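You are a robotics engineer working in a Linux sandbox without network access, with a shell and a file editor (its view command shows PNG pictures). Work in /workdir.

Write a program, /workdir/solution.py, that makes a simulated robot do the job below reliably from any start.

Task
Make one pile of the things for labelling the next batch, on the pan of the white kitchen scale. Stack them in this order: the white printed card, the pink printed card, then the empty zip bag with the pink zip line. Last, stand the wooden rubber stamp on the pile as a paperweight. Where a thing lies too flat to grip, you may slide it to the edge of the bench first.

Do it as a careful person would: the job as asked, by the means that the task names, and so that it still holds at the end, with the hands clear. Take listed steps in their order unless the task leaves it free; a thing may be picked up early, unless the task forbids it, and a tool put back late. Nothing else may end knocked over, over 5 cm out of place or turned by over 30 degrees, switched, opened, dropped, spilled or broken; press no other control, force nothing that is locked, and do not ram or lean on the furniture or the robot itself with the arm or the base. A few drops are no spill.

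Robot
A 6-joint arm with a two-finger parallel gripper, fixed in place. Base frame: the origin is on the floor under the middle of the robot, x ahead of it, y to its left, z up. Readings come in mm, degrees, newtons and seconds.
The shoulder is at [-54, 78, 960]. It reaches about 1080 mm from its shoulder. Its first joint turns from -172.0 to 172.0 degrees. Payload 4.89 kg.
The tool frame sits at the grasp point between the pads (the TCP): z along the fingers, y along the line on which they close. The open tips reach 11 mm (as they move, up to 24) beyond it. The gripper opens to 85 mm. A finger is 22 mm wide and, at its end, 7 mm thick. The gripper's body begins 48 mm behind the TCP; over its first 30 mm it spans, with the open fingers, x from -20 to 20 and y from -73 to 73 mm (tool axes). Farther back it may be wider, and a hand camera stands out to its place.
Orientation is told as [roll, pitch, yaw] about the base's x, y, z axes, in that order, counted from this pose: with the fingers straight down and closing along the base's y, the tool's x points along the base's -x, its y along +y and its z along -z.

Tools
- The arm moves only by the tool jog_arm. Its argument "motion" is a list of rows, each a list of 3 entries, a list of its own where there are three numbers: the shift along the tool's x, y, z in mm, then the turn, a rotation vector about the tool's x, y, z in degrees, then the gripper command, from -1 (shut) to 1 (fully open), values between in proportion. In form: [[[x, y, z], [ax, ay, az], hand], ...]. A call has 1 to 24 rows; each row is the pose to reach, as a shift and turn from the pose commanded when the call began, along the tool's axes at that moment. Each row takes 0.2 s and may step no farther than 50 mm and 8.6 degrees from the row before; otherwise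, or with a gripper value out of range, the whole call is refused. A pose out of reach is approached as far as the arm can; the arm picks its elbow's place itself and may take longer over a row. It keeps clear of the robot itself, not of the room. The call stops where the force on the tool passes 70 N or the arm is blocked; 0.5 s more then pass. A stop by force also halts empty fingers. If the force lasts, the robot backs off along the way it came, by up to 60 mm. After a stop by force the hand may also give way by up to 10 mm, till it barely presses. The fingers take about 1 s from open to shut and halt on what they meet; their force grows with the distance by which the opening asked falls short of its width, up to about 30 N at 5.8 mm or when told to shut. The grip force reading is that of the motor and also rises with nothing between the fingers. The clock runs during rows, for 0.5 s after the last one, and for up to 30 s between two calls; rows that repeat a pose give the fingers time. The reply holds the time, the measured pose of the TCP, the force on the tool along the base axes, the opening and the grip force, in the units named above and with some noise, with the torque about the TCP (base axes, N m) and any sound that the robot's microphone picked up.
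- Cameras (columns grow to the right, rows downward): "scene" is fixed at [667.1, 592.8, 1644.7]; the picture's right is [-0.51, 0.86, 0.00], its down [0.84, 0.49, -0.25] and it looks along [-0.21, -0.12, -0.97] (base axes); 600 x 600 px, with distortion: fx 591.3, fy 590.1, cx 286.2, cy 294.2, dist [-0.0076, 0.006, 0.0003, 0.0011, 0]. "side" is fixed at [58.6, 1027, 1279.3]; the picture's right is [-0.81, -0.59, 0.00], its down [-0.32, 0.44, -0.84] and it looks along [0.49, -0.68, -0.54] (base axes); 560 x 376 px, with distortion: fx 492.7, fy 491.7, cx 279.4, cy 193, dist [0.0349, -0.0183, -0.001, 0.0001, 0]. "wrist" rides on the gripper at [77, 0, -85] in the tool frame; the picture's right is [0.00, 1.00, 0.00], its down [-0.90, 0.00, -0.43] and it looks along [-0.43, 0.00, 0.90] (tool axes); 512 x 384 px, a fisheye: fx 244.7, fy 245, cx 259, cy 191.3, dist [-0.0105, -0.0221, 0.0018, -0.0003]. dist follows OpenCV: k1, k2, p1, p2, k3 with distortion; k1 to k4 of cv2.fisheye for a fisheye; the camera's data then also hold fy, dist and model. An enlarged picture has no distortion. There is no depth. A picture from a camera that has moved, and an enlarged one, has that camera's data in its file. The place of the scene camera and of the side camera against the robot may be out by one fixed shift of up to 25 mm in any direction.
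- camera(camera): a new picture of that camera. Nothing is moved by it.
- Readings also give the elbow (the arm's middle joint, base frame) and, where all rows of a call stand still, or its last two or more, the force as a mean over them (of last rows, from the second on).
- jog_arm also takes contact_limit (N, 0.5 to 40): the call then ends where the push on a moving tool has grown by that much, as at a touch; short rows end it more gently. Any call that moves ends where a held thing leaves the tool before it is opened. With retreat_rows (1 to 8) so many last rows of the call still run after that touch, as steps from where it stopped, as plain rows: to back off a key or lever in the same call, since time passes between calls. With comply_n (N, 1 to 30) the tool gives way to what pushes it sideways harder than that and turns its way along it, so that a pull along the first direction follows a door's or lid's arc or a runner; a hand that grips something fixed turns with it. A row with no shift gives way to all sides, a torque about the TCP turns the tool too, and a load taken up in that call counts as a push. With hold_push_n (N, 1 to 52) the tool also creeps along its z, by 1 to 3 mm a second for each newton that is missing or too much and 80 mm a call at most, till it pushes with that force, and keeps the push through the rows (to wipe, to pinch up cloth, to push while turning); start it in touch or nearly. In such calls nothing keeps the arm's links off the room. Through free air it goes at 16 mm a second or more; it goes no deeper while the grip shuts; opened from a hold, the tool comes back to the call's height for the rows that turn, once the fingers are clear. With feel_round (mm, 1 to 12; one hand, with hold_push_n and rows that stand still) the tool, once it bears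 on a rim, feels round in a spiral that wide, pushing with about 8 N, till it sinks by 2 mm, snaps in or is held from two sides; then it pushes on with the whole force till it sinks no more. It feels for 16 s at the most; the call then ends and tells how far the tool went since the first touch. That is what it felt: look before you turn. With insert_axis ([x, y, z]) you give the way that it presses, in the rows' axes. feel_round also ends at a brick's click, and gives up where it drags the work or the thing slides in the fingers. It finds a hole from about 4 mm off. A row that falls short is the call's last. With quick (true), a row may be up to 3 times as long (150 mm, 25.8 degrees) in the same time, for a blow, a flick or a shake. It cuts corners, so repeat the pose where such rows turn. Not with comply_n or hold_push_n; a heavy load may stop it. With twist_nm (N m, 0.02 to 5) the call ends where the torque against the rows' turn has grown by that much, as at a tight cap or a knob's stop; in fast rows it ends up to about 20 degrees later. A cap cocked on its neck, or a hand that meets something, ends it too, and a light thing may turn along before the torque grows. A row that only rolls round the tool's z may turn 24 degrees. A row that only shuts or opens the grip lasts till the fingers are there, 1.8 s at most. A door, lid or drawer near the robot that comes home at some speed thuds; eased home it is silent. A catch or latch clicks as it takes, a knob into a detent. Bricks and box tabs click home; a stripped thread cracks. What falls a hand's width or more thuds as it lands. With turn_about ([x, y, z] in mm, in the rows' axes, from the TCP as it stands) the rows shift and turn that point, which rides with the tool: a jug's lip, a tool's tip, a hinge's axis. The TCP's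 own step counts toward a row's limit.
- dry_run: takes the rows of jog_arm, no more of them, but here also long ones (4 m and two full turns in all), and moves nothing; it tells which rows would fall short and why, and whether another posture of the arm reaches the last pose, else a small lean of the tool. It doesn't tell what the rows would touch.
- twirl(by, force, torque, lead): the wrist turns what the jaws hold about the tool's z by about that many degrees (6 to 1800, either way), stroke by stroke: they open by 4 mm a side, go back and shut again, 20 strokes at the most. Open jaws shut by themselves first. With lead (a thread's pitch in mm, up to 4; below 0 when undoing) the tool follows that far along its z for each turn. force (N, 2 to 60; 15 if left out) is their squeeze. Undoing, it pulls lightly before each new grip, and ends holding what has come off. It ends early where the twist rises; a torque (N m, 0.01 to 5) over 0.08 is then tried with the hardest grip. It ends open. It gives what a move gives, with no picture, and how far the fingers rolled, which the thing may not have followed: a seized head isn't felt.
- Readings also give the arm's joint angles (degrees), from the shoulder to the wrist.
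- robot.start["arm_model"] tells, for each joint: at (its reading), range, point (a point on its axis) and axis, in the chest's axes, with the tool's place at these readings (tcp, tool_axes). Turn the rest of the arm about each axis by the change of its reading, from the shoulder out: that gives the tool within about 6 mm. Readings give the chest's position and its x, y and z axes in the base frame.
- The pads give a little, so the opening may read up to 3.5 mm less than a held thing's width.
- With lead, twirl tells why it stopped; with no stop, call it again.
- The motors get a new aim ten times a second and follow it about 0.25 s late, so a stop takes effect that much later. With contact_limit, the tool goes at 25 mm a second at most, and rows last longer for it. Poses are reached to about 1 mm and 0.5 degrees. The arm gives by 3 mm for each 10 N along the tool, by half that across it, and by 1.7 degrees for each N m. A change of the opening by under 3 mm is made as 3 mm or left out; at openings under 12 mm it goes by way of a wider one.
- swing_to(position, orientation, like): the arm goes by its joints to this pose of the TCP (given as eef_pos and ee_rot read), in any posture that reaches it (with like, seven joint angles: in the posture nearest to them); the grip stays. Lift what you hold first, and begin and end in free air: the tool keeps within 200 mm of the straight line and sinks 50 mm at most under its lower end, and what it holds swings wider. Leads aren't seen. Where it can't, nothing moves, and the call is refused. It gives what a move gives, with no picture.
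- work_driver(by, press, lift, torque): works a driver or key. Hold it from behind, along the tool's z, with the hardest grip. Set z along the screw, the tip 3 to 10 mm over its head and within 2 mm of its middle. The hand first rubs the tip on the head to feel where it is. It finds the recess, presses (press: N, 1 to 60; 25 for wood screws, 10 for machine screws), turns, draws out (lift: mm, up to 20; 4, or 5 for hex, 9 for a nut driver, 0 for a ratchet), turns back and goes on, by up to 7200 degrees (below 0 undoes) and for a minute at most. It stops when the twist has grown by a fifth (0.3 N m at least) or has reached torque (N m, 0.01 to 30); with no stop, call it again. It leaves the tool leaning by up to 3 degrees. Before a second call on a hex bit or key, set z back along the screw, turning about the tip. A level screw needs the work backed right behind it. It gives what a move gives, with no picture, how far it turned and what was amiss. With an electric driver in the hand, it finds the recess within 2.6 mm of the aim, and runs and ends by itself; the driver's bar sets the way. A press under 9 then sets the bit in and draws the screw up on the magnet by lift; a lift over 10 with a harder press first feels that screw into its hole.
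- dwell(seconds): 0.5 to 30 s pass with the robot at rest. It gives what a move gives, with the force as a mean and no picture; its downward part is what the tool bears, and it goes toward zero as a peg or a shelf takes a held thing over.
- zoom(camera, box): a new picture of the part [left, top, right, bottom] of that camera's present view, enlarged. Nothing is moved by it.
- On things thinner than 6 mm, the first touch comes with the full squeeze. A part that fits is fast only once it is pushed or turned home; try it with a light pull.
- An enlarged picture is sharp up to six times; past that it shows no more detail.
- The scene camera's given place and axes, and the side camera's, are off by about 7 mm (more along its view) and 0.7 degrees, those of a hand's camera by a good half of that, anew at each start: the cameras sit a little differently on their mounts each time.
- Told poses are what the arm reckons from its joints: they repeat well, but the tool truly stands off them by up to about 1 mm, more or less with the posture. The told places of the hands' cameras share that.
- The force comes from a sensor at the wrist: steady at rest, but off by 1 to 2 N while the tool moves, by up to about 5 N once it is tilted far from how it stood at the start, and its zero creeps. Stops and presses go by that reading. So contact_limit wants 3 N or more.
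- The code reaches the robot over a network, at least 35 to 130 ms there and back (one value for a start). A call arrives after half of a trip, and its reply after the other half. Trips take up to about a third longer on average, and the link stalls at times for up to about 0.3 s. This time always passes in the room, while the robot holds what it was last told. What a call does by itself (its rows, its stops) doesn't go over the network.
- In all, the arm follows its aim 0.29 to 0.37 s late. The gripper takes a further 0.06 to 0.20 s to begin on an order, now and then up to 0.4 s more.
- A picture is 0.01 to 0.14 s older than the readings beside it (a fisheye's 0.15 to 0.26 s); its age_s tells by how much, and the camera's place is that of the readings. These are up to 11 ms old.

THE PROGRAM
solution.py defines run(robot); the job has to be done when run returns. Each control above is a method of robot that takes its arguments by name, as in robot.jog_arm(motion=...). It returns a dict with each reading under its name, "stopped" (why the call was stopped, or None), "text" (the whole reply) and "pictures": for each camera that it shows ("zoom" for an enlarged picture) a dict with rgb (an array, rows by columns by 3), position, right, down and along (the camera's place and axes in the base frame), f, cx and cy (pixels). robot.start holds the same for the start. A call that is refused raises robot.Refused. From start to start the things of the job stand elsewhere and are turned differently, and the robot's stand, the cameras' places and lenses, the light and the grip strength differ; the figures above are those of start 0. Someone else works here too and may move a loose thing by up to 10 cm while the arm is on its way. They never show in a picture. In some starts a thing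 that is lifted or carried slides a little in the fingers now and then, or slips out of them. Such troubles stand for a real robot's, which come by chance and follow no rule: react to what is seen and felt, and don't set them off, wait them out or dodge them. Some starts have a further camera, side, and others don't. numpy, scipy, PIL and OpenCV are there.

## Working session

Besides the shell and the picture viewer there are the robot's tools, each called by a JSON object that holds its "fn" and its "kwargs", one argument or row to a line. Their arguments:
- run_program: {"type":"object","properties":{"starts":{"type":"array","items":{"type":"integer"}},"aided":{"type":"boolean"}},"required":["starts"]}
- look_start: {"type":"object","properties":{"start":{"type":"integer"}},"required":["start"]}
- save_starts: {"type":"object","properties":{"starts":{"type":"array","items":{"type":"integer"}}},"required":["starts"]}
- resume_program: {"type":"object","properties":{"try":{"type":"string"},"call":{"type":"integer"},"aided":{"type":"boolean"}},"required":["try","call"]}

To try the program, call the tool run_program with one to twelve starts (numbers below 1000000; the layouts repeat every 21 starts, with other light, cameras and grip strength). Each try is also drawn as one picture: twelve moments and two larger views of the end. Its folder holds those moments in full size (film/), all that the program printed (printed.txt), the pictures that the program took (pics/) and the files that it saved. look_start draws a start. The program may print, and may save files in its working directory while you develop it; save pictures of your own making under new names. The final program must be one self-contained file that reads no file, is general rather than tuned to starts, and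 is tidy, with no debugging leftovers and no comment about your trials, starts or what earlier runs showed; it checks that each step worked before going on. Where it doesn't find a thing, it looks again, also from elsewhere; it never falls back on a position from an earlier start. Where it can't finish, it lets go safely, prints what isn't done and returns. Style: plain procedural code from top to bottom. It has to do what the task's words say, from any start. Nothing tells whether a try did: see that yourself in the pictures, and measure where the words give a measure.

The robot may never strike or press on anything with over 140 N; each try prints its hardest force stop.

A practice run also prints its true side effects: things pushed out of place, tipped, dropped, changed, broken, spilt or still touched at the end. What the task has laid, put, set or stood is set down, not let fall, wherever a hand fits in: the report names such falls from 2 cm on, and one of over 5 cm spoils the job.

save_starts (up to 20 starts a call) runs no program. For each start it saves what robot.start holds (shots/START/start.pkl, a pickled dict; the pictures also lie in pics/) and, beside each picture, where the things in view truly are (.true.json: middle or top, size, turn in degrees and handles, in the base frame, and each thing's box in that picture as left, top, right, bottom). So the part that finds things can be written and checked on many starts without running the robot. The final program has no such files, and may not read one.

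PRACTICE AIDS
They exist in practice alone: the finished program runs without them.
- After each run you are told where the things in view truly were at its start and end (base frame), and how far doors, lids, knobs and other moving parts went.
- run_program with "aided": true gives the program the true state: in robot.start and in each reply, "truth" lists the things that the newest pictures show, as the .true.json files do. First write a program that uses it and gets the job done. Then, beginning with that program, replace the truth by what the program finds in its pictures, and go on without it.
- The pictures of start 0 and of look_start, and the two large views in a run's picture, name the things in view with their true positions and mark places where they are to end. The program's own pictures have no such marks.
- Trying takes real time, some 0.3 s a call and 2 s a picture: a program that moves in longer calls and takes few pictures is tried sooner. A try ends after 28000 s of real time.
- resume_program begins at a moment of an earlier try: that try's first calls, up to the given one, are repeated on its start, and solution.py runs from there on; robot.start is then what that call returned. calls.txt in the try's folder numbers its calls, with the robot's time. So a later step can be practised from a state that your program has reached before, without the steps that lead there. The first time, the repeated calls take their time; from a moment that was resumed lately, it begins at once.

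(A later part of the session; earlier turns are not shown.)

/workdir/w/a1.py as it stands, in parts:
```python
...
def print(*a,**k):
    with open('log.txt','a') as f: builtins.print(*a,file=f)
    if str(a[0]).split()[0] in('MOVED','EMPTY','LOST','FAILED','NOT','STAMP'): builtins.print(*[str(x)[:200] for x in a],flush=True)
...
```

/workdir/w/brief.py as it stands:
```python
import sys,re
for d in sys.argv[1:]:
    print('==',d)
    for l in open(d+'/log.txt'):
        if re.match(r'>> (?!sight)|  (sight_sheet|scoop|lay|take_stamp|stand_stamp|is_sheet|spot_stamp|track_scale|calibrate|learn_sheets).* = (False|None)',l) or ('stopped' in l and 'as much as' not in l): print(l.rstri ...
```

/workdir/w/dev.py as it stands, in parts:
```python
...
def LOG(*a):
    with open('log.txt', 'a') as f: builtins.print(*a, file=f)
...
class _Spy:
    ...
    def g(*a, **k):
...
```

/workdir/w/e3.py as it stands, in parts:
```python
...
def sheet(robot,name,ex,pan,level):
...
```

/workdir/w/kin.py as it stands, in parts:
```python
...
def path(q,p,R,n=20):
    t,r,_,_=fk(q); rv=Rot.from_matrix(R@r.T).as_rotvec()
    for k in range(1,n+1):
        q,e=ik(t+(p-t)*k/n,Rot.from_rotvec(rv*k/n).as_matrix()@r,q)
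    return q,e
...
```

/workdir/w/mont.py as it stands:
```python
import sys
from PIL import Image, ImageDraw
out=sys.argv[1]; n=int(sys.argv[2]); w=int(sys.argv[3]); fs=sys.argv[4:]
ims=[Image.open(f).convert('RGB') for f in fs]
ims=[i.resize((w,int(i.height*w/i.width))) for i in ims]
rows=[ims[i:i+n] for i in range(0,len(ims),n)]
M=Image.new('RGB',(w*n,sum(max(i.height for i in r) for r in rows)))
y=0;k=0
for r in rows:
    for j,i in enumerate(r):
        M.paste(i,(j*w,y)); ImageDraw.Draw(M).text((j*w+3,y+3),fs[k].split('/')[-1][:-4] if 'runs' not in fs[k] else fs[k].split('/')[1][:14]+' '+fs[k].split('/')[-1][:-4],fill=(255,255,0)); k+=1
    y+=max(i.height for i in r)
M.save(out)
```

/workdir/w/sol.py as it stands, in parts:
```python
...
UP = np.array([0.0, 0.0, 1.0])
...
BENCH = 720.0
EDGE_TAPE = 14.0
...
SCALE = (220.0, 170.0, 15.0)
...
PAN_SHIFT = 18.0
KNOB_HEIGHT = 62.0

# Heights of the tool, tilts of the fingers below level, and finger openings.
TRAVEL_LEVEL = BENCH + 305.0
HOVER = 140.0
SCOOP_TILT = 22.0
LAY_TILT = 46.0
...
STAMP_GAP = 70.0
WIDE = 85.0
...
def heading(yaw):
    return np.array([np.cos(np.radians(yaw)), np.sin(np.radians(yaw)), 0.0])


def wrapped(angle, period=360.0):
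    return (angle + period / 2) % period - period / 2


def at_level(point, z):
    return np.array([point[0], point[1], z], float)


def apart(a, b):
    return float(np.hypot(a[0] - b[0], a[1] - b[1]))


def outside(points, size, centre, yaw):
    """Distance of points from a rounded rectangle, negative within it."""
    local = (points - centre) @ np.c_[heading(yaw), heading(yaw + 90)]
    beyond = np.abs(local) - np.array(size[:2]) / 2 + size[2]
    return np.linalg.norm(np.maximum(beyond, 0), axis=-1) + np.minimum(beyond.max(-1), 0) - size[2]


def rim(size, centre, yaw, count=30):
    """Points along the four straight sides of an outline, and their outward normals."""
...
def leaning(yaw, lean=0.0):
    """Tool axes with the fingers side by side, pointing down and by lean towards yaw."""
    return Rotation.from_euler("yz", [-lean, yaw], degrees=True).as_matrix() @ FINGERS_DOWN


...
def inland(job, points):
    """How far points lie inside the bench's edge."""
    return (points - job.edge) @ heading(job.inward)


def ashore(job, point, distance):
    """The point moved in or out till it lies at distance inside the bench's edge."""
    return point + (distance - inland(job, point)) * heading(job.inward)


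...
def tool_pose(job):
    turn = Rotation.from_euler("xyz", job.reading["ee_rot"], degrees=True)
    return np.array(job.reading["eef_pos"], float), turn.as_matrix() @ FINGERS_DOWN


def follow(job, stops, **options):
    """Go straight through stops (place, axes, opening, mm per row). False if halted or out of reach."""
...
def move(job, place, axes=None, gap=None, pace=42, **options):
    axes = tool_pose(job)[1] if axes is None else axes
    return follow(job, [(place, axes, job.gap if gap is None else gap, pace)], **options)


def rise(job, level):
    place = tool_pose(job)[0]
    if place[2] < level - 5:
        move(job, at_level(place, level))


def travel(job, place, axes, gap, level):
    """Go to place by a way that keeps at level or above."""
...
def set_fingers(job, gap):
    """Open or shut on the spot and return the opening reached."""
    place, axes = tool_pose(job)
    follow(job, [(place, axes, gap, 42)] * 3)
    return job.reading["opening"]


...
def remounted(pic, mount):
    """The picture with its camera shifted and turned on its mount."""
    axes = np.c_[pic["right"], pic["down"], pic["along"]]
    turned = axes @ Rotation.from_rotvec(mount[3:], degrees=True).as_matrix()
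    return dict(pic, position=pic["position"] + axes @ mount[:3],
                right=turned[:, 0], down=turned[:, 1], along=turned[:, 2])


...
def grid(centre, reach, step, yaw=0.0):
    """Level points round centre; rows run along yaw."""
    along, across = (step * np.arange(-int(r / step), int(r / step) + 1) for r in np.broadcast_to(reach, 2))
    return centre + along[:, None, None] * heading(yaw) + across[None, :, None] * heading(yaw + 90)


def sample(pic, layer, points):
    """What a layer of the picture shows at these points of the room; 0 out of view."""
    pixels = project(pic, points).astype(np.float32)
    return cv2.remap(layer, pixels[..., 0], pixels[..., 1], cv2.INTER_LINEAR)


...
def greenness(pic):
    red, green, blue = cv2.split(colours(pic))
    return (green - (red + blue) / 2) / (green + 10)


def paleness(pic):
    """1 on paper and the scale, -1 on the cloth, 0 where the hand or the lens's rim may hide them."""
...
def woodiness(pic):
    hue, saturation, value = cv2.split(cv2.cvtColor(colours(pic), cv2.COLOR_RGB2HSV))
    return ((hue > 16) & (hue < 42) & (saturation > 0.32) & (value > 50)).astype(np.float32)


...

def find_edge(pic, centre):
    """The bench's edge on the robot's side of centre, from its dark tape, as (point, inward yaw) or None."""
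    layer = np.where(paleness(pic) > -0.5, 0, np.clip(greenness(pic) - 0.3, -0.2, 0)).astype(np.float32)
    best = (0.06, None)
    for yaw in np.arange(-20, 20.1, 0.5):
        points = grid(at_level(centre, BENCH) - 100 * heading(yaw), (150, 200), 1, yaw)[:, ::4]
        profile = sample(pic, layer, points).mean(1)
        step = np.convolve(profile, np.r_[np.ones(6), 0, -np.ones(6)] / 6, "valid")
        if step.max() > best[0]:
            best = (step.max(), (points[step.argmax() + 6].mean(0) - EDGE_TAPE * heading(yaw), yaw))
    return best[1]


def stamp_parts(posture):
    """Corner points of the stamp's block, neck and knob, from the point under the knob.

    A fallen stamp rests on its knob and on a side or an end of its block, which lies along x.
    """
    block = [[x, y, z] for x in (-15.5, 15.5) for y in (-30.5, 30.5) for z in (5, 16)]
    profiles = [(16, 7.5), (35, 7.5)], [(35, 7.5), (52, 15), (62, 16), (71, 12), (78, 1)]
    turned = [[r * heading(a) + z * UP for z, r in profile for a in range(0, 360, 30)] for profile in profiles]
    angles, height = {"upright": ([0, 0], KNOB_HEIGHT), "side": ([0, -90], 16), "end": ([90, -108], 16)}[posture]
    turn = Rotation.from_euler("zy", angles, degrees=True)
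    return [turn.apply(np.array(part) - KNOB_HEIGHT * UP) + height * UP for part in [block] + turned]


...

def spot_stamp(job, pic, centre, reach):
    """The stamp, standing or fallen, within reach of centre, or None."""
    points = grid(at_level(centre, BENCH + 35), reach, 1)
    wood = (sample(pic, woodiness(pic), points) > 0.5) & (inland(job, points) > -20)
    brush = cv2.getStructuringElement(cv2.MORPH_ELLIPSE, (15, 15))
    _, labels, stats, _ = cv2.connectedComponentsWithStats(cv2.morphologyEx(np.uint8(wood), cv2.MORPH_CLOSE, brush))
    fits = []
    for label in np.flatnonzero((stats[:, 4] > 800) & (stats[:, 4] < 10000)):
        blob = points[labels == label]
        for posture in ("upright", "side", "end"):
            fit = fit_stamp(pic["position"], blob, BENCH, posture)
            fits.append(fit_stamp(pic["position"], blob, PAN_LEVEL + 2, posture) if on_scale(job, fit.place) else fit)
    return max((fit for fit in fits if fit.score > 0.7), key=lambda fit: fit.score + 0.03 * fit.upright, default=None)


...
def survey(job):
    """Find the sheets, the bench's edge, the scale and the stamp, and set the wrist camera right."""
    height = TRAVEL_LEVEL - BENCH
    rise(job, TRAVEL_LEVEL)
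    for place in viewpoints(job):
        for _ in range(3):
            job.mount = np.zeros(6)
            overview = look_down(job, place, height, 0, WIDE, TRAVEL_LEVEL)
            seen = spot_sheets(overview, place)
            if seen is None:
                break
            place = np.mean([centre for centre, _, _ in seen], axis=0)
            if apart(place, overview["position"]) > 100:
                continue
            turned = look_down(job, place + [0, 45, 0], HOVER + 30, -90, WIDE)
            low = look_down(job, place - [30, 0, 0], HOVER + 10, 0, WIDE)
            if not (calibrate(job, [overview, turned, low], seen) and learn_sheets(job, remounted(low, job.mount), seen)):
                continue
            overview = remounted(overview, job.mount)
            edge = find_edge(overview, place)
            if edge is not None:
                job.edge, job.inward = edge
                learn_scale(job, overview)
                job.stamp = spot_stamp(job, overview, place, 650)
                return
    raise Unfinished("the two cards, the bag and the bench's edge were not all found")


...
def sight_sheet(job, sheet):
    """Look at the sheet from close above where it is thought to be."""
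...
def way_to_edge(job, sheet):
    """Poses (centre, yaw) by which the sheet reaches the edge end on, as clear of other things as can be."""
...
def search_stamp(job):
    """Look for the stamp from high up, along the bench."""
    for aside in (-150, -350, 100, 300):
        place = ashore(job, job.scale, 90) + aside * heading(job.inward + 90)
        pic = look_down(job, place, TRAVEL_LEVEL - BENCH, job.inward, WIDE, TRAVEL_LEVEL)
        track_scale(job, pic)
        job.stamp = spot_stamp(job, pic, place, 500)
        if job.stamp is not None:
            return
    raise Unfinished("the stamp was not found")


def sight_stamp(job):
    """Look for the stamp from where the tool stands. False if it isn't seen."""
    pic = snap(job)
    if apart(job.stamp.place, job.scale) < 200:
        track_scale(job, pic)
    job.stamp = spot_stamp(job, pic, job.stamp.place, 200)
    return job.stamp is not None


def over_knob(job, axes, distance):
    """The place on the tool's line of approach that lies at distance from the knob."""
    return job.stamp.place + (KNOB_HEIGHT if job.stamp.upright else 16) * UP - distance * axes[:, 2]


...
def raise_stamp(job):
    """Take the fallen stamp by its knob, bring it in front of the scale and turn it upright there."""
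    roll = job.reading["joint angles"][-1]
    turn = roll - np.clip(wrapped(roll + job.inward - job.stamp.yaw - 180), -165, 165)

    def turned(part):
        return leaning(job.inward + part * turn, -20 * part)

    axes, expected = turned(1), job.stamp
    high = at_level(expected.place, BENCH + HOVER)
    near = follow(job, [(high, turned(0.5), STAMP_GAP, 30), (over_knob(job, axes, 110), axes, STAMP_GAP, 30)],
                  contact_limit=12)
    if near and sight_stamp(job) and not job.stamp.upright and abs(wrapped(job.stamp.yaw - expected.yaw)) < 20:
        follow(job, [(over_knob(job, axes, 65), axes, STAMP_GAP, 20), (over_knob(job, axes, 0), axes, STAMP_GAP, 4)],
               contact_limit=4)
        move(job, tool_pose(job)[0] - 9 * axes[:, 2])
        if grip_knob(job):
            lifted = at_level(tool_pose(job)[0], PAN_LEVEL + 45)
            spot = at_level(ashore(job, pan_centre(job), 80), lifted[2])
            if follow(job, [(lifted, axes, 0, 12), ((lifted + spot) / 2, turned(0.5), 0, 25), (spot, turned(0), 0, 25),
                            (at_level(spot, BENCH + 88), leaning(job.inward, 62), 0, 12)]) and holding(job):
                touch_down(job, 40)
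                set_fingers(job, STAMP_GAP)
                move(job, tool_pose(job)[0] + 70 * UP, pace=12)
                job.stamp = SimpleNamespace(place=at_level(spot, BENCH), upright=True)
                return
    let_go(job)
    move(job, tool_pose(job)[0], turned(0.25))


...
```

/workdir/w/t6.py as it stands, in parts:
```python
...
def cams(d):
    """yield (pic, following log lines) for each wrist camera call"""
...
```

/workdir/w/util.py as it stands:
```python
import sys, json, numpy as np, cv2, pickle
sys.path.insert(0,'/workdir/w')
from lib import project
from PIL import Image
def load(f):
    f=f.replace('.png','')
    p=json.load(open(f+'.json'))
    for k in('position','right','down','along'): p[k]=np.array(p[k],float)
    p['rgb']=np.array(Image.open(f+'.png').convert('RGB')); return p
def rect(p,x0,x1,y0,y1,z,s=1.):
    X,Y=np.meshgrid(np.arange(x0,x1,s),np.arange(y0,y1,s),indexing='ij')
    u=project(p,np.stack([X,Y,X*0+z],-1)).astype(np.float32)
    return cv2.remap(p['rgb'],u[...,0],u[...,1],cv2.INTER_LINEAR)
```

```bash
cd /workdir; cat > /tmp/e.py <<'E'
import sys; sys.path.insert(0,'/workdir/w')
import numpy as np, cv2, glob, json,re
from util import load
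import sol
from sol import *
from t6 import cams
def score(pic, centre):
    layer = np.where(paleness(pic) > -0.5, 0, np.clip(greenness(pic) - 0.3, -0.2, 0)).astype(np.float32)
    best = (0.0, None)
    for yaw in np.arange(-20, 20.1, 0.5):
        points = grid(at_level(centre, BENCH) - 100 * heading(yaw), (150, 200), 1, yaw)[:, ::4]
        profile = sample(pic, layer, points).mean(1)
        step = np.convolve(profile, np.r_[np.ones(6), 0, -np.ones(6)] / 6, "valid")
        if step.max() > best[0]:
            best = (step.max(), (points[step.argmax() + 6].mean(0) - EDGE_TAPE * heading(yaw), yaw), np.sort(step[abs(np.arange(len(step))-step.argmax())>10])[-1])
    return best
ims=[]
for d in sorted(glob.glob('/workdir/runs/01[45]_*')):
    f,m,ls=next(cams(d)); pic=remounted(load(f),m)
    b=score(pic,pic['position']); g=greenness(pic)
    print(d[-8:],round(b[0],3),round(b[2],3),b[1][0].round(1),b[1][1],np.median(sample(pic,g,grid(b[1][0]+[30,0,0],(8,150),2))).round(2),np.median(sample(pic,g,grid(b[1][0]+[7,0,0],(3,150),2))).round(2))
    if d[-2:] in('17','18','29','24'): ims.append(f)
print(*ims)
E
python3 /tmp/e.py > /tmp/e.txt; cat /tmp/e.txt; python3 w/mont.py /tmp/m.png 2 640 $(tail -1 /tmp/e.txt)
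```

```text
_start17 0.055 0.023 [364.6 580.1 720. ] 0.0 0.31 0.0
_start18 0.096 0.023 [316.5 603.  720. ] 0.0 0.3 0.14
_start19 0.105 0.024 [315.6 590.9 720. ] 0.0 0.3 0.14
_start20 0.098 0.022 [314.2 564.1 720. ] 0.5 0.31 0.15
_start21 0.1 0.02 [366.6 667.2 720. ] 0.5 0.32 0.16
_start22 0.101 0.021 [415.  559.2 720. ] 0.5 0.31 0.15
_start23 0.101 0.018 [366.2 566.9 720. ] 0.0 0.32 0.16
_start24 0.102 0.02 [366.1 632.4 720. ] 0.0 0.32 0.16
_start25 0.107 0.018 [315. 627. 720.] -0.5 0.3 0.14
_start26 0.102 0.027 [364.5 565.4 720. ] 0.0 0.31 0.15
_start27 0.103 0.025 [314.3 621.3 720. ] 0.0 0.3 0.14
_start28 0.105 0.027 [415.9 573.4 720. ] 0.0 0.3 0.14
_start29 0.099 0.03 [314.8 572.2 720. ] -0.5 0.31 0.15
_start30 0.098 0.02 [414.7 546.9 720. ] 0.0 0.33 0.17
/workdir/runs/014_start17/pics/004_wrist.png /workdir/runs/014_start18/pics/004_wrist.png /workdir/runs/015_start24/pics/003_wrist.png /workdir/runs/015_start29/pics/004_wrist.png
```

View /tmp/m.png

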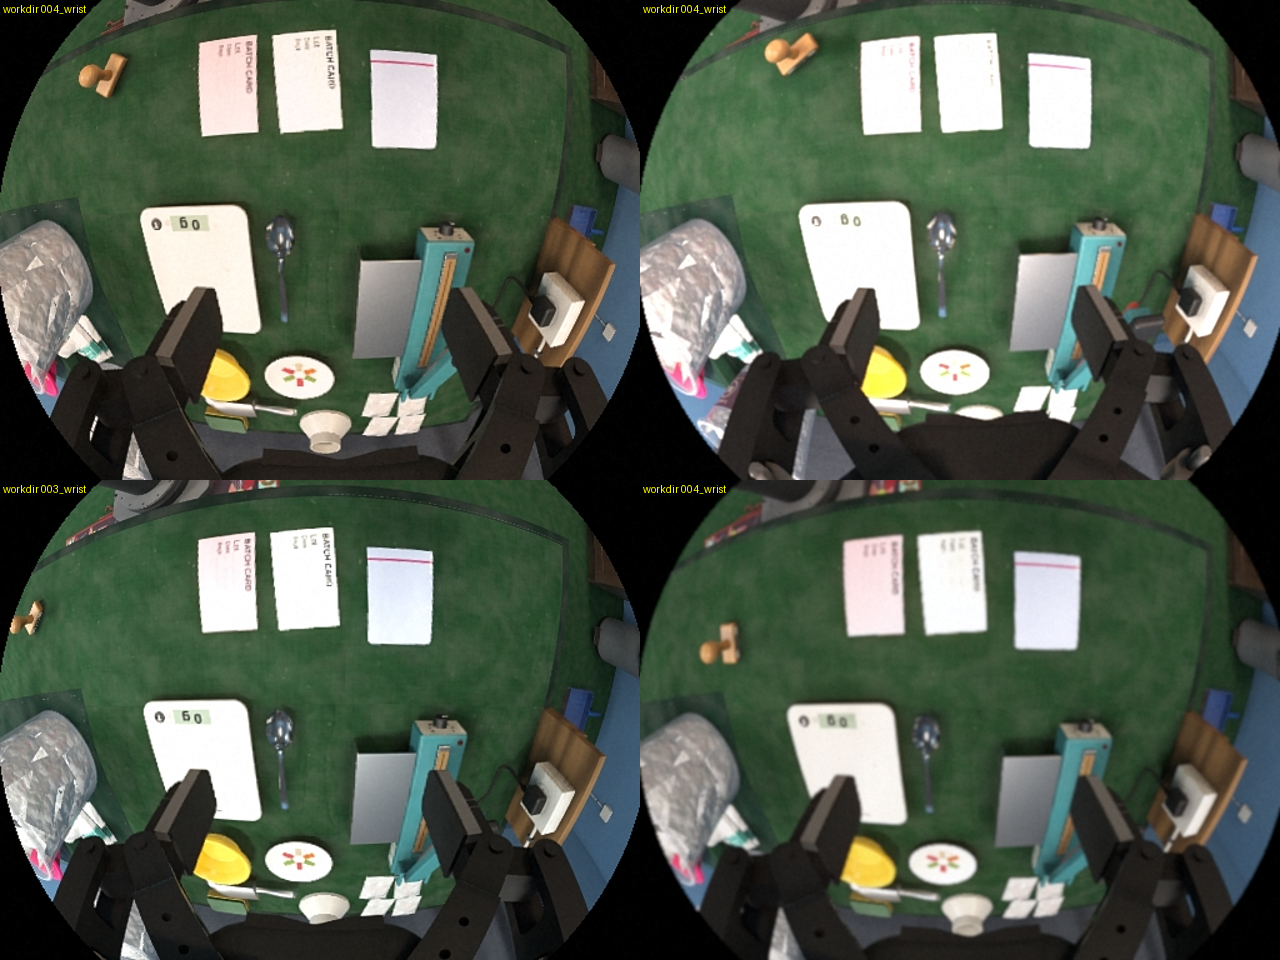

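```bash
cd /workdir; python3 - <<'E'
s=open('w/sol.py').read()
a=s.index('def find_edge('); b=s.index('def stamp_parts')
s=s[:a]+'''def find_edge(pics, centre):
    """The bench's edge on the robot's side of centre, from its dark tape, as (point, inward yaw) or None."""
    layers = [np.where(paleness(pic) > -0.5, 0, np.clip(greenness(pic) - 0.3, -0.2, 0)) for pic in pics]
    best = (0.075, None)
    for yaw in np.arange(-20, 20.1, 0.5):
        points = grid(at_level(centre, BENCH) - 100 * heading(yaw), (150, 200), 1, yaw)[:, ::4]
        profile = sum(sample(pic, layer, points).mean(1) for pic, layer in zip(pics, layers))
        step = np.convolve(profile, np.r_[np.ones(6), 0, -np.ones(6)] / 6, "valid")
        if step.max() > best[0]:
            best = (step.max(), (points[step.argmax() + 6].mean(0) - EDGE_TAPE * heading(yaw), yaw))
    return best[1]


'''+s[b:]
s=s.replace("edge = find_edge(overview, place)","edge = find_edge([overview, remounted(turned, job.mount)], place)")
open('w/sol.py','w').write(s)
E
cat > /tmp/e.py <<'E'
import sys; sys.path.insert(0,'/workdir/w')
import numpy as np, cv2, glob, json,re
from util import load
import sol
from sol import *
from t6 import cams
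from types import SimpleNamespace as NS
def score(pics, centre):
    layers = [np.where(paleness(pic) > -0.5, 0, np.clip(greenness(pic) - 0.3, -0.2, 0)) for pic in pics]
    best = (0.0, None)
    for yaw in np.arange(-20, 20.1, 0.5):
        points = grid(at_level(centre, BENCH) - 100 * heading(yaw), (150, 200), 1, yaw)[:, ::4]
        profile = sum(sample(pic, layer, points).mean(1) for pic, layer in zip(pics, layers))
        step = np.convolve(profile, np.r_[np.ones(6), 0, -np.ones(6)] / 6, "valid")
        if step.max() > best[0]:
            best = (step.max(), (points[step.argmax() + 6].mean(0) - EDGE_TAPE * heading(yaw), yaw), np.sort(step[abs(np.arange(len(step))-step.argmax())>10])[-1])
    return best
F=sol.fit_stamp; got=[]
def rec(*a):
    r=F(*a); got.append(r); return r
sol.fit_stamp=rec
for d in sorted(glob.glob('/workdir/runs/01[45]_*')):
    C=list(cams(d)); pics=[remounted(load(f),m) for f,m,ls in C[:2]]
    b=score(pics,pics[1]['position']-[0,45,0]); got.clear()
    job=NS(edge=b[1][0],inward=b[1][1],scale=np.zeros(3),scale_yaw=0)
    r=spot_stamp(job,pics[0],pics[0]['position'],650)
    print(d[-8:],round(b[0],3),round(b[2],3),b[1][0].round(1),b[1][1],[((g.place-pics[0]['position'])[:2].round().tolist(),int(g.upright),round(g.score,2)) for g in got if g.score>.6 and apart(g.place,r.place)>80])
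E
python3 /tmp/e.py
```

```text
_start17 0.125 0.034 [365.9 559.2 720. ] 0.5 [([-107.0, 513.0], 0, np.float64(0.64)), ([-137.0, 462.0], 0, np.float64(0.62)), ([350.0, 383.0], 1, np.float64(0.63)), ([341.0, 376.0], 0, np.float64(0.64))]
_start18 0.174 0.034 [316.4 620.5 720. ] 0.0 [([-110.0, 531.0], 0, np.float64(0.76)), ([-142.0, 481.0], 0, np.float64(0.69)), ([348.0, 412.0], 1, np.float64(0.61)), ([334.0, 401.0], 0, np.float64(0.66))]
_start19 0.174 0.038 [315.8 616.  720. ] 0.0 [([373.0, 422.0], 1, np.float64(0.65)), ([360.0, 411.0], 0, np.float64(0.68))]
_start20 0.168 0.04 [314.7 562.3 720. ] 0.0 [([363.0, 399.0], 1, np.float64(0.67)), ([347.0, 388.0], 0, np.float64(0.69))]
_start21 0.169 0.033 [367.4 659.6 720. ] 0.5 [([379.0, 401.0], 1, np.float64(0.65)), ([364.0, 391.0], 0, np.float64(0.67))]
_start22 0.169 0.037 [415.4 569.5 720. ] 0.5 [([-103.0, 529.0], 0, np.float64(0.65)), ([-129.0, 476.0], 0, np.float64(0.63)), ([381.0, 407.0], 1, np.float64(0.66)), ([365.0, 398.0], 0, np.float64(0.69))]
_start23 0.168 0.03 [366.  561.5 720. ] 0.0 [([-102.0, 529.0], 0, np.float64(0.66)), ([-134.0, 478.0], 0, np.float64(0.64)), ([374.0, 393.0], 1, np.float64(0.67)), ([347.0, 383.0], 0, np.float64(0.71))]
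_start24 0.174 0.031 [366.2 610.4 720. ] 0.5 [([384.0, 385.0], 1, np.float64(0.68)), ([370.0, 376.0], 0, np.float64(0.7))]
_start25 0.184 0.034 [315.6 617.1 720. ] 0.0 [([368.0, 385.0], 1, np.float64(0.69)), ([408.0, 433.0], 0, np.float64(0.72))]
_start26 0.17 0.046 [365.1 563.2 720. ] -0.5 [([378.0, 391.0], 1, np.float64(0.74)), ([349.0, 382.0], 0, np.float64(0.76))]
_start27 0.172 0.042 [314.1 618.9 720. ] 0.0 [([364.0, 388.0], 1, np.float64(0.66)), ([352.0, 380.0], 0, np.float64(0.68))]
_start28 0.173 0.045 [416.6 567.  720. ] 0.0 [([-101.0, 523.0], 0, np.float64(0.69)), ([-131.0, 474.0], 0, np.float64(0.65)), ([379.0, 391.0], 1, np.float64(0.66)), ([366.0, 383.0], 0, np.float64(0.67))]
_start29 0.166 0.05 [314.6 563.2 720. ] 0.0 [([-134.0, 470.0], 0, np.float64(0.63)), ([389.0, 389.0], 1, np.float64(0.69)), ([377.0, 380.0], 0, np.float64(0.72))]
_start30 0.165 0.029 [415.2 564.9 720. ] 0.0 [([-102.0, 533.0], 0, np.float64(0.66)), ([-129.0, 481.0], 0, np.float64(0.64)), ([376.0, 420.0], 1, np.float64(0.62)), ([366.0, 411.0], 0, np.float64(0.64))]
```

```bash
cd /workdir; python3 - <<'E'
s=open('w/sol.py').read()
s=s.replace('''    wood = (sample(pic, woodiness(pic), points) > 0.5) & (inland(job, points) > -20)
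''','''    wood = (sample(pic, woodiness(pic), points) > 0.5) & (inland(job, points) > -20)
    wood &= np.linalg.norm(points - at_level(centre, BENCH + 35), axis=-1) < reach
''')
s=s.replace("job.stamp = spot_stamp(job, overview, place, 650)","job.stamp = spot_stamp(job, overview, place, 430)")
s=s.replace('''    """Look for the stamp from high up, along the bench."""
    for aside in (-150, -350, 100, 300):
        place = ashore(job, job.scale, 90) + aside * heading(job.inward + 90)
''','''    """Look for the stamp from high up, along the bench and round the scale."""
    for distance, aside in ((90, -200), (90, -380), (300, -50), (90, 50), (90, 280)):
        place = ashore(job, job.scale, distance) + aside * heading(job.inward + 90)
''')
s=s.replace("job.stamp = spot_stamp(job, pic, place, 500)","job.stamp = spot_stamp(job, pic, place, 300)")
s=s.replace("job.stamp = spot_stamp(job, pic, job.stamp.place, 200)","job.stamp = spot_stamp(job, pic, job.stamp.place, 230)")
s=s.replace("part * turn, -20 * part)","part * turn, -10 * part)").replace("leaning(job.inward, 62)","leaning(job.inward, 66)")
s=s.replace("(over_knob(job, axes, 0), axes, STAMP_GAP, 4)]","(over_knob(job, axes, -5), axes, STAMP_GAP, 4)]")
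open('w/sol.py','w').write(s)
E
cat > w/f_topple.py <<'E'

def pile_sheet(job, sheet): pass
_weigh = weigh_down
def weigh_down(job):
    axes = leaning(0, 20)
    if job.stamp is None: search_stamp(job)
    travel(job, over_knob(job, axes, 130), axes, WIDE, 900); sight_stamp(job)
    rng = np.random.default_rng(int(abs(job.stamp.place[1]) * 10))
    END = rng.random() < 0.2
    LOG('END', END)
    phi = wrapped(job.stamp.yaw + 90 * END, 180)
    axes = leaning(phi, 35)
    move(job, over_knob(job, axes, 100), axes, 70); move(job, over_knob(job, axes, 0), pace=15); set_fingers(job, 0)
    p = tool_pose(job)[0]
    q = at_level(ashore(job, job.scale, 130), p[2] + 30) - [0, 60, 0]
    yaw = rng.uniform(-130, 170)
    SCALE_TOO = job.robot.start['eef_pos'][0] % 1 < 0.0
    lean = -55 if END else -45
    follow(job, [(p + 30 * UP, axes, 0, 12), (q, axes, 0, 25), (q, leaning(yaw/2, 0), 0, 25), (q, leaning(yaw, 0), 0, 25), (q - 55 * UP, leaning(yaw, lean), 0, 25)])
    set_fingers(job, 85); move(job, q + 60 * UP); move(job, q + 60 * UP, leaning(yaw/2, 0)); move(job, q + 60 * UP, leaning(0, 20))
    job.stamp.place = at_level(q, BENCH)
    _weigh(job)
E
cat w/sol.py w/dev.py w/f_topple.py > solution.py
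```

```text
(no output)
```

{"fn": "run_program", "kwargs": {
  "starts": [26,22,25,30],
  "aided": true
}}

```text
start 26: the program ran to its end; ended at 99 s after 53 calls; force stops 0; side effects: none; picture: runs/018_start26/film.png
truly, at the start (base frame, mm): spare white card middle [490.0, 560.0, 722.0], its own corners [[429.0, 518.0, 720.0], [556.0, 527.0, 720.0], [551.0, 602.0, 720.0], [424.0, 593.0, 720.0]], 100% lying open; kitchen scale pan top [773.0, 395.0, 738.0], turned -90.0 degrees; batch card middle [490.0, 460.0, 722.0], its own corners [[427.0, 422.0, 720.0], [553.0, 422.0, 720.0], [553.0, 498.0, 720.0], [427.0, 498.0, 720.0]], 100% lying open; large zip bag middle [508.0, 680.0, 721.0], its own corners [[574.0, 640.0, 721.0], [571.0, 725.0, 721.0], [446.0, 720.0, 720.0], [449.0, 635.0, 720.0]], 100% lying open; rubber stamp middle [495.0, 220.0, 759.0], turned -40.0 degrees; mixed cracker bag middle [663.0, 21.0, 886.0], turned -76.0 degrees; mixed cracker bag middle [682.0, 88.0, 908.0], turned -110.0 degrees; mixed cracker bag middle [674.0, 81.0, 851.0], turned -123.0 degrees; mixed cracker bag middle [692.0, 57.0, 860.0], turned -78.0 degrees; mixed cracker bag middle [674.0, 8.0, 821.0], turned -83.0 degrees; mixed cracker bag middle [720.0, 29.0, 908.0], turned -90.0 degrees; mixed cracker bag middle [722.0, -3.0, 918.0], turned 154.0 degrees; mixed cracker bag middle [709.0, -40.0, 873.0], turned -40.0 degrees; mixed cracker bag middle [724.0, 87.0, 914.0], turned -171.0 degrees; mixed cracker bag middle [715.0, 41.0, 840.0], turned 178.0 degrees; mixed cracker bag middle [729.0, 34.0, 889.0], turned 152.0 degrees
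truly, at the end (base frame, mm): spare white card middle [490.0, 560.0, 722.0], its own corners [[429.0, 518.0, 720.0], [556.0, 527.0, 720.0], [551.0, 602.0, 720.0], [424.0, 593.0, 720.0]], 100% lying open; kitchen scale pan top [773.0, 395.0, 738.0], turned -90.0 degrees; batch card middle [490.0, 463.0, 722.0], its own corners [[426.0, 427.0, 720.0], [552.0, 423.0, 720.0], [555.0, 499.0, 720.0], [428.0, 503.0, 720.0]], 100% lying open; large zip bag middle [508.0, 680.0, 721.0], its own corners [[574.0, 640.0, 721.0], [571.0, 725.0, 721.0], [446.0, 720.0, 720.0], [449.0, 635.0, 720.0]], 100% lying open; rubber stamp middle [773.0, 395.0, 777.0], turned -83.0 degrees; kitchen scale middle [755.0, 395.0, 729.0], turned -90.0 degrees; kitchen scale tare button middle [669.0, 340.0, 739.0], slid to -0.0 (shut 0.0, open 2.0); spoon middle [755.0, 520.0, 729.0], turned 178.0 degrees; mixed cracker bag middle [750.0, 132.0, 887.0], turned -167.0 degrees; mixed cracker bag middle [729.0, 124.0, 827.0], turned -142.0 degrees; mixed cracker bag middle [821.0, 119.0, 890.0], turned 145.0 degrees; small yellow bowl middle [965.0, 375.0, 744.0], turned 0.0 degrees; mixed cracker bag middle [794.0, 120.0, 820.0], turned 154.0 degrees; mixed cracker bag middle [724.0, 87.0, 914.0], turned -171.0 degrees; mixed cracker bag middle [682.0, 88.0, 908.0], turned -110.0 degrees; mixed cracker bag middle [786.0, 91.0, 891.0], turned 18.0 degrees
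truly, parts that move: sealer timer dial turns from -120 (shut) to 120 (open) degrees: -85.7 at the start, -85.7 to -85.7 on the way, -85.7 at the end; sealer arm turns from -22 (shut) to 0 (open) degrees: -22 at the start, -22 to -22 on the way, -22 at the end; kitchen scale tare button slides from 0 (shut) to 2 (open) mm: -0 at the start, -0 to -0 on the way, -0 at the end
EVENT raise_stamp []
Done: the white card, the pink card and the zip bag lie on the pan, under the stamp.

start 22: the program ran to its end; ended at 103 s after 53 calls; force stops 0; side effects: none; picture: runs/018_start22/film.png
truly, at the start (base frame, mm): spare white card middle [540.0, 560.0, 722.0], its own corners [[479.0, 518.0, 720.0], [606.0, 527.0, 720.0], [601.0, 602.0, 720.0], [474.0, 593.0, 720.0]], 100% lying open; kitchen scale pan top [823.0, 395.0, 738.0], turned -90.0 degrees; batch card middle [540.0, 460.0, 722.0], its own corners [[477.0, 422.0, 720.0], [603.0, 422.0, 720.0], [603.0, 498.0, 720.0], [477.0, 498.0, 720.0]], 100% lying open; large zip bag middle [558.0, 680.0, 721.0], its own corners [[624.0, 640.0, 721.0], [621.0, 725.0, 721.0], [496.0, 720.0, 720.0], [499.0, 635.0, 720.0]], 100% lying open; rubber stamp middle [513.0, 246.0, 759.0], turned 26.0 degrees; kitchen scale tare button middle [719.0, 340.0, 739.0], slid to -0.0 (shut 0.0, open 2.0); mixed cracker bag middle [732.0, 88.0, 908.0], turned -110.0 degrees; mixed cracker bag middle [724.0, 81.0, 851.0], turned -123.0 degrees; mixed cracker bag middle [800.0, 132.0, 887.0], turned -167.0 degrees; mixed cracker bag middle [779.0, 124.0, 827.0], turned -142.0 degrees; kitchen scale middle [805.0, 395.0, 729.0], turned -90.0 degrees; mixed cracker bag middle [774.0, 87.0, 914.0], turned -171.0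 degrees; mixed cracker bag middle [747.0, 103.0, 770.0], turned -136.0 degrees; mixed cracker bag middle [713.0, 21.0, 886.0], turned -76.0 degrees; spoon middle [805.0, 520.0, 729.0], turned 178.0 degrees; mixed cracker bag middle [765.0, 41.0, 840.0], turned 178.0 degrees
truly, at the end (base frame, mm): spare white card middle [540.0, 560.0, 722.0], its own corners [[479.0, 518.0, 720.0], [606.0, 527.0, 720.0], [601.0, 602.0, 720.0], [474.0, 593.0, 720.0]], 100% lying open; kitchen scale pan top [823.0, 395.0, 738.0], turned -90.0 degrees; batch card middle [540.0, 460.0, 722.0], its own corners [[477.0, 422.0, 720.0], [603.0, 422.0, 720.0], [603.0, 498.0, 720.0], [477.0, 498.0, 720.0]], 100% lying open; large zip bag middle [558.0, 680.0, 721.0], its own corners [[624.0, 640.0, 721.0], [621.0, 725.0, 721.0], [496.0, 720.0, 720.0], [499.0, 635.0, 720.0]], 100% lying open; rubber stamp middle [823.0, 395.0, 777.0], turned 92.0 degrees; kitchen scale middle [805.0, 395.0, 729.0], turned -90.0 degrees; kitchen scale tare button middle [719.0, 340.0, 739.0], slid to -0.0 (shut 0.0, open 2.0); spoon middle [805.0, 520.0, 729.0], turned 178.0 degrees; mixed cracker bag middle [800.0, 132.0, 887.0], turned -167.0 degrees; mixed cracker bag middle [779.0, 124.0, 827.0], turned -142.0 degrees; mixed cracker bag middle [871.0, 119.0, 890.0], turned 145.0 degrees; small yellow bowl middle [1015.0, 375.0, 744.0], turned 0.0 degrees; mixed cracker bag middle [844.0, 120.0, 820.0], turned 154.0 degrees; mixed cracker bag middle [774.0, 87.0, 914.0], turned -171.0 degrees; mixed cracker bag middle [732.0, 88.0, 908.0], turned -110.0 degrees; mixed cracker bag middle [836.0, 91.0, 891.0], turned 18.0 degrees
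truly, parts that move: kitchen scale tare button slides from 0 (shut) to 2 (open) mm: -0 at the start, -0 to -0 on the way, -0 at the end; sealer timer dial turns from -120 (shut) to 120 (open) degrees: -85.7 at the start, -85.7 to -85.7 on the way, -85.7 at the end; sealer arm turns from -22 (shut) to 0 (open) degrees: -22 at the start, -22 to -22 on the way, -22 at the end
EVENT raise_stamp []
Done: the white card, the pink card and the zip bag lie on the pan, under the stamp.

start 25: the program ran to its end; ended at 208 s after 98 calls; force stops 0; side effects: stamp tipped; picture: runs/018_start25/film.png
truly, at the start (base frame, mm): spare white card middle [440.0, 610.0, 722.0], its own corners [[379.0, 568.0, 720.0], [506.0, 577.0, 720.0], [501.0, 652.0, 720.0], [374.0, 643.0, 720.0]], 100% lying open; kitchen scale pan top [723.0, 445.0, 738.0], turned -90.0 degrees; batch card middle [440.0, 510.0, 722.0], its own corners [[377.0, 472.0, 720.0], [503.0, 472.0, 720.0], [503.0, 548.0, 720.0], [377.0, 548.0, 720.0]], 100% lying open; large zip bag middle [458.0, 730.0, 721.0], its own corners [[524.0, 690.0, 721.0], [521.0, 775.0, 721.0], [396.0, 770.0, 720.0], [399.0, 685.0, 720.0]], 100% lying open; rubber stamp middle [407.0, 330.0, 759.0], turned 118.0 degrees; mixed cracker bag middle [672.0, 47.0, 918.0], turned 154.0 degrees; mixed cracker bag middle [613.0, 71.0, 886.0], turned -76.0 degrees; mixed cracker bag middle [670.0, 79.0, 908.0], turned -90.0 degrees; mixed cracker bag middle [632.0, 138.0, 908.0], turned -110.0 degrees; mixed cracker bag middle [659.0, 10.0, 873.0], turned -40.0 degrees; mixed cracker bag middle [679.0, 84.0, 889.0], turned 152.0 degrees; mixed cracker bag middle [674.0, 137.0, 914.0], turned -171.0 degrees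; mixed cracker bag middle [721.0, 58.0, 907.0], turned 4.0 degrees; mixed cracker bag middle [642.0, 107.0, 860.0], turned -78.0 degrees; mixed cracker bag middle [723.0, -1.0, 900.0], turned 60.0 degrees; mixed cracker bag middle [624.0, 131.0, 851.0], turned -123.0 degrees
truly, at the end (base frame, mm): spare white card middle [440.0, 610.0, 722.0], its own corners [[379.0, 568.0, 720.0], [506.0, 577.0, 720.0], [501.0, 652.0, 720.0], [374.0, 643.0, 720.0]], 100% lying open; kitchen scale pan top [723.0, 445.0, 738.0], turned -90.0 degrees; batch card middle [440.0, 510.0, 722.0], its own corners [[377.0, 472.0, 720.0], [503.0, 472.0, 720.0], [503.0, 548.0, 720.0], [377.0, 548.0, 720.0]], 100% lying open; large zip bag middle [458.0, 730.0, 721.0], its own corners [[524.0, 690.0, 721.0], [521.0, 775.0, 721.0], [396.0, 770.0, 720.0], [399.0, 685.0, 720.0]], 100% lying open; rubber stamp middle [452.0, 385.0, 742.0], turned 170.0 degrees; kitchen scale tare button middle [619.0, 390.0, 739.0], slid to -0.0 (shut 0.0, open 2.0); kitchen scale middle [705.0, 445.0, 729.0], turned -90.0 degrees; mixed cracker bag middle [624.0, 131.0, 851.0], turned -123.0 degrees; mixed cracker bag middle [632.0, 138.0, 908.0], turned -110.0 degrees; spoon middle [705.0, 570.0, 729.0], turned 178.0 degrees; mixed cracker bag middle [679.0, 174.0, 827.0], turned -142.0 degrees; mixed cracker bag middle [647.0, 153.0, 770.0], turned -136.0 degrees; mixed cracker bag middle [700.0, 182.0, 887.0], turned -167.0 degrees; mixed cracker bag middle [674.0, 137.0, 914.0], turned -171.0 degrees; mixed cracker bag middle [621.0, 98.0, 770.0], turned -97.0 degrees; mixed cracker bag middle [613.0, 71.0, 886.0], turned -76.0 degrees
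truly, parts that move: sealer arm turns from -22 (shut) to 0 (open) degrees: -22 at the start, -22 to -22 on the way, -22 at the end; sealer timer dial turns from -120 (shut) to 120 (open) degrees: -85.7 at the start, -85.7 to -85.7 on the way, -85.7 at the end; kitchen scale tare button slides from 0 (shut) to 2 (open) mm: -0 at the start, -0 to -0 on the way, -0 at the end
EVENT let_go []
EVENT raise_stamp []
EVENT let_go []
EVENT raise_stamp []
EVENT let_go []
EVENT raise_stamp []
EVENT let_go []
EVENT raise_stamp []
EVENT let_go []
EVENT raise_stamp []
EVENT let_go []
EVENT raise_stamp []
EVENT let_go []
EVENT raise_stamp []
EVENT let_go []
EVENT raise_stamp []
EVENT let_go []
EVENT raise_stamp []
EVENT let_go []
EVENT raise_stamp []
EVENT let_go []
EVENT raise_stamp []
EVENT let_go []
EVENT raise_stamp []
EVENT let_go []
Stopped: the stamp could not be stood on the pile. Not on the pile: stamp.

start 30: the program ran to its end; ended at 95 s after 52 calls; force stops 0; side effects: none; picture: runs/018_start30/film.png
truly, at the start (base frame, mm): spare white card middle [540.0, 560.0, 722.0], its own corners [[479.0, 518.0, 720.0], [606.0, 527.0, 720.0], [601.0, 602.0, 720.0], [474.0, 593.0, 720.0]], 100% lying open; kitchen scale pan top [823.0, 395.0, 738.0], turned -90.0 degrees; batch card middle [540.0, 460.0, 722.0], its own corners [[477.0, 422.0, 720.0], [603.0, 422.0, 720.0], [603.0, 498.0, 720.0], [477.0, 498.0, 720.0]], 100% lying open; large zip bag middle [558.0, 680.0, 721.0], its own corners [[624.0, 640.0, 721.0], [621.0, 725.0, 721.0], [496.0, 720.0, 720.0], [499.0, 635.0, 720.0]], 100% lying open; rubber stamp middle [568.0, 196.0, 759.0], turned 21.0 degrees
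truly, at the end (base frame, mm): spare white card middle [540.0, 560.0, 722.0], its own corners [[479.0, 518.0, 720.0], [606.0, 527.0, 720.0], [601.0, 602.0, 720.0], [474.0, 593.0, 720.0]], 100% lying open; kitchen scale pan top [823.0, 395.0, 738.0], turned -90.0 degrees; batch card middle [540.0, 460.0, 722.0], its own corners [[476.0, 422.0, 720.0], [603.0, 422.0, 720.0], [603.0, 498.0, 720.0], [477.0, 498.0, 720.0]], 100% lying open; large zip bag middle [558.0, 680.0, 721.0], its own corners [[624.0, 640.0, 721.0], [621.0, 725.0, 721.0], [496.0, 720.0, 720.0], [499.0, 635.0, 720.0]], 100% lying open; rubber stamp middle [822.0, 394.0, 777.0], turned 89.0 degrees; kitchen scale middle [805.0, 395.0, 729.0], turned -90.0 degrees; kitchen scale tare button middle [719.0, 340.0, 739.0], slid to -0.0 (shut 0.0, open 2.0); spoon middle [805.0, 520.0, 729.0], turned 178.0 degrees; mixed cracker bag middle [800.0, 132.0, 887.0], turned -167.0 degrees; mixed cracker bag middle [779.0, 124.0, 827.0], turned -142.0 degrees; mixed cracker bag middle [871.0, 119.0, 890.0], turned 145.0 degrees; small yellow bowl middle [1015.0, 375.0, 744.0], turned 0.0 degrees; mixed cracker bag middle [844.0, 120.0, 820.0], turned 154.0 degrees; mixed cracker bag middle [774.0, 87.0, 914.0], turned -171.0 degrees; mixed cracker bag middle [732.0, 88.0, 908.0], turned -110.0 degrees; mixed cracker bag middle [836.0, 91.0, 891.0], turned 18.0 degrees
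truly, parts that move: sealer arm turns from -22 (shut) to 0 (open) degrees: -22 at the start, -22 to -22 on the way, -22 at the end; sealer timer dial turns from -120 (shut) to 120 (open) degrees: -85.7 at the start, -85.7 to -85.7 on the way, -85.7 at the end; kitchen scale tare button slides from 0 (shut) to 2 (open) mm: -0 at the start, -0 to -0 on the way, -0 at the end
EVENT raise_stamp []
Done: the white card, the pink card and the zip bag lie on the pan, under the stamp.
```

```bash
cd /workdir; sed -n '/END/,$p' runs/018_start25/log.txt | grep -v 'outlines\|track_scale\|    scale' | cut -c1-190 | sed -n 5,45p; for s in 22 26 30; do grep 'true rubber' runs/018_start$s/log.txt | awk '{printf "%s/%s ", $(NF-1), $NF}'; echo; done
```

```text
   #21 t33.7 p [444.1, 387.6, 812.0] r [-3.9, -2.1, 70.5] F [0.4, -0.8, -0.8] o 30.2 34.2 24   
        * true rubber stamp [407.0, 330.0, 759.0] -> [441.0, 375.0, 793.0] -117.0 33  
   #22 t38.7 p [443.4, 387.0, 756.9] r [0.5, 55.4, 169.0] F [1.2, -2.0, 0.3] o 30.2 33.8 22   
        * true rubber stamp [441.0, 375.0, 793.0] -> [466.0, 382.0, 757.0] -110.0 91  
   #23 t40.8 p [443.1, 386.7, 756.9] r [0.5, 55.4, 169.0] F [1.5, -1.9, 0.8] o 85.3 0.1 3   
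        * true rubber stamp [466.0, 382.0, 757.0] -> [452.0, 385.0, 742.0] 170.0 108  
   #24 t42.1 p [444.1, 387.2, 871.8] r [0.6, 55.3, 169.1] F [1.3, -1.8, 0.2] o 85.3 0.0 3   
   #25 t45.6 p [444.4, 387.4, 872.5] r [0.0, 0.0, 84.4] F [0.4, -0.4, 0.0] o 85.3 0.0 14   
   #26 t48.6 p [443.2, 386.7, 871.8] r [0.2, -19.7, -0.2] F [0.9, -1.1, 0.0] o 85.3 0.1 12   
   #27 t49.7 p [399.1, 387.4, 903.6] r [-0.1, -20.2, -0.4] F [0.8, -1.1, 0.2] o 85.3 0.2 2   
   #28 camera {'camera': 'wrist'}
  fit_stamp = ([303.4, 366.4, 720.0], 19.39, True, 0.25) (0.0s)
  fit_stamp = ([305.4, 344.3, 720.0], 92.56, False, 0.28) (0.1s)
  fit_stamp = ([305.4, 364.5, 720.0], 265.42, False, 0.32) (0.1s)
  fit_stamp = ([451.7, 385.5, 720.0], 83.75, True, 0.72) (0.0s)
  fit_stamp = ([436.7, 390.3, 720.0], 337.58, False, 0.57) (0.1s)
  fit_stamp = ([428.6, 389.4, 720.0], -9.86, False, 0.79) (0.1s)
  spot_stamp = ([428.6, 389.4, 720.0], -9.86, False, 0.79) (0.4s)
>> raise_stamp
   #29 t55.7 p [409.6, 393.2, 844.3] r [0.0, 9.8, 170.3] F [0.6, -0.4, 0.2] o 69.8 0.1 24 {'contact_limit': 12}  
   #30 camera {'camera': 'wrist'}
  fit_stamp = ([447.1, 386.1, 720.0], 80.52, True, 0.73) (0.0s)
  fit_stamp = ([421.1, 391.7, 720.0], 349.76, False, 0.63) (0.1s)
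  fit_stamp = ([427.8, 389.5, 720.0], 351.36, False, 0.72) (0.1s)
  spot_stamp = ([447.1, 386.1, 720.0], 80.52, True, 0.73) (0.2s)
>> let_go
   #31 t56.9 p [409.5, 392.7, 860.0] r [0.0, 9.8, 170.1] F [0.5, -0.5, -0.4] o 69.8 0.1 1   
  let_go = None (0.0s)
   #32 t61.2 p [409.7, 392.5, 860.1] r [-0.3, 2.4, 42.2] F [0.0, -0.1, -0.5] o 69.8 0.0 18   
  raise_stamp = None (0.3s)
   #33 t63.2 p [402.2, 387.1, 904.5] r [0.3, -20.1, -0.6] F [1.0, -0.7, 0.0] o 85.3 0.1 7   
   #34 camera {'camera': 'wrist'}
  fit_stamp = ([305.8, 378.0, 720.0], 163.03, True, 0.23) (0.0s)
  fit_stamp = ([307.0, 347.1, 720.0], 91.58, False, 0.26) (0.1s)
  fit_stamp = ([306.9, 393.6, 720.0], 270.75, False, 0.29) (0.1s)
  fit_stamp = ([457.5, 383.7, 720.0], 81.47, True, 0.75) (0.1s)
  fit_stamp = ([446.9, 388.1, 720.0], 339.5, False, 0.53) (0.1s)
  fit_stamp = ([431.5, 387.9, 720.0], 350.2, False, 0.88) (0.1s)
  spot_stamp = ([431.5, 387.9, 720.0], 350.2, False, 0.88) (0.5s)
>> raise_stamp
   #35 t69.2 p [412.8, 390.9, 844.1] r [0.2, 10.0, 170.2] F [0.5, -0.5, 0.4] o 69.8 0.0 24 {'contact_limit': 12}  
148.0/32 -114.0/80 -114.0/89 106.0/80 91.0/13 91.0/13 92.0/0 92.0/0 92.0/0 
-151.0/35 -178.0/80 -178.0/89 -89.0/35 -90.0/13 -90.0/13 -83.0/0 -83.0/0 -83.0/0 
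45.0/55 44.0/80 44.0/89 90.0/13 90.0/13 89.0/1 89.0/1 89.0/1 
```

```bash
cd /workdir; python3 - <<'E'
s=open('w/sol.py').read()
s=s.replace('''def spot_stamp(job, pic, centre, reach):''','''def spot_stamp(job, pic, centre, reach, postures=tuple(POSTURES)):''')
s=s.replace('''        for posture in ("upright", "side", "end"):''','''        for posture in postures:''')
s=s.replace('''    angles, height = {"upright": ([0, 0], KNOB_HEIGHT), "side": ([0, -90], 16), "end": ([90, -108], 16)}[posture]
    turn = Rotation.from_euler("zy", angles, degrees=True)
''','''    turn = Rotation.from_euler("zy", POSTURES[posture], degrees=True)
    height = KNOB_HEIGHT if posture == "upright" else KNOB_RADIUS
''')
s=s.replace('''KNOB_HEIGHT = 62.0
''','''KNOB_HEIGHT = 62.0
KNOB_RADIUS = 16.0

# How the stamp can rest, as turns about z and y: standing, or fallen on a side or an end of its block.
POSTURES = {"upright": (0, 0), "side": (0, -90), "end": (90, -108)}
''')
s=s.replace('''    """Corner points of the stamp's block, neck and knob, from the point under the knob.

    A fallen stamp rests on its knob and on a side or an end of its block, which lies along x.
    """
''','''    """Corner points of the block, neck and knob from the point under the knob; a fallen block lies along x."""
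''')
s=s.replace("(KNOB_HEIGHT if job.stamp.upright else 16)","(KNOB_HEIGHT if job.stamp.upright else KNOB_RADIUS)")
s=s.replace("def sight_stamp(job):","def sight_stamp(job, postures=tuple(POSTURES)):").replace("job.stamp.place, 230)","job.stamp.place, 230, postures)")
s=s.replace("if near and sight_stamp(job) and not job.stamp.upright and abs(","if near and sight_stamp(job, (\"side\", \"end\")) and abs(")
s=s.replace("if fit.score > 0.7), key","if fit.score > 0.67), key")
open('w/sol.py','w').write(s)
E
cat > w/f_moved.py <<'E'

_pile = pile_sheet; _drag = drag; _scoop = scoop; _lay = lay; _weigh = weigh_down
_R = [None]; _ONCE = set()
def _vec(lo, hi):
    return _R[0].uniform(lo, hi) * heading(_R[0].uniform(0, 360))
def pile_sheet(job, sheet):
    if _R[0] is None: _R[0] = np.random.default_rng(int(abs(job.robot.start['eef_pos'][1]) * 10))
    old = sheet.centre, sheet.yaw
    sight_sheet(job, sheet)
    for _ in range(500):
        goal, yaw = sheet.centre + _vec(60, 100), sheet.yaw + _R[0].uniform(-30, 30)
        others = [(o.size, o.centre, o.yaw) for o in job.sheets if o is not sheet] + [(SCALE, job.scale, 0), ((260, 60, 0), job.scale + [0, 125, 0], 0)]
        if job.stamp is not None: others.append(((130., 130., 65.), job.stamp.place, 0))
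        ok = all(outside(rim(sheet.size, sheet.centre + t * (goal - sheet.centre), sheet.yaw + t * (yaw - sheet.yaw))[0], *o).min() > 3 for o in others for t in (.25, .5, .75, 1))
        if ok and inland(job, goal) > 55: break
    LOG('FAULT move', goal, yaw)
    _drag(job, sheet, [(goal, yaw)]); rise(job, BENCH + HOVER)
    sheet.centre, sheet.yaw = old
    _pile(job, sheet)
def drag(job, sheet, way):
    if ('d', sheet.name) not in _ONCE and _R[0].random() < .3:
        v = _vec(40, 100); v[0] = abs(v[0]) * .5; LOG('FAULT belief before drag', v); sheet.centre = sheet.centre + v; way = way_to_edge(job, sheet)
    _ONCE.add(('d', sheet.name))
    return _drag(job, sheet, way)
def scoop(job, sheet):
    if ('s', sheet.name) not in _ONCE and _R[0].random() < .5:
        v = np.array([0, _R[0].choice([-1, 1]) * _R[0].choice([22, 28, 70]), 0]); LOG('FAULT belief before scoop', v); sheet.centre = sheet.centre + v
    _ONCE.add(('s', sheet.name))
    return _scoop(job, sheet)
def lay(job, sheet, depth):
    if _R[0].random() < .5:
        v = _vec(70, 100); v[0] = min(v[0], 30); v[1] = max(v[1], -60); LOG('FAULT belief scale', v); job.scale = job.scale + v
    return _lay(job, sheet, depth)
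def weigh_down(job):
    if job.stamp is not None: v = _vec(70, 100); v[0] = min(v[0], 10); job.stamp.place = job.stamp.place + v
    v = _vec(70, 100); v[0] = min(v[0], 30); v[1] = max(v[1], -60); LOG('FAULT belief scale', v); job.scale = job.scale + v
    _weigh(job)
E
sed -i "s/if re.match(r'>> /if re.match(r'FAULT|>> /" w/brief.py
cat w/sol.py w/dev.py w/f_moved.py > solution.py
```

```text
(no output)
```

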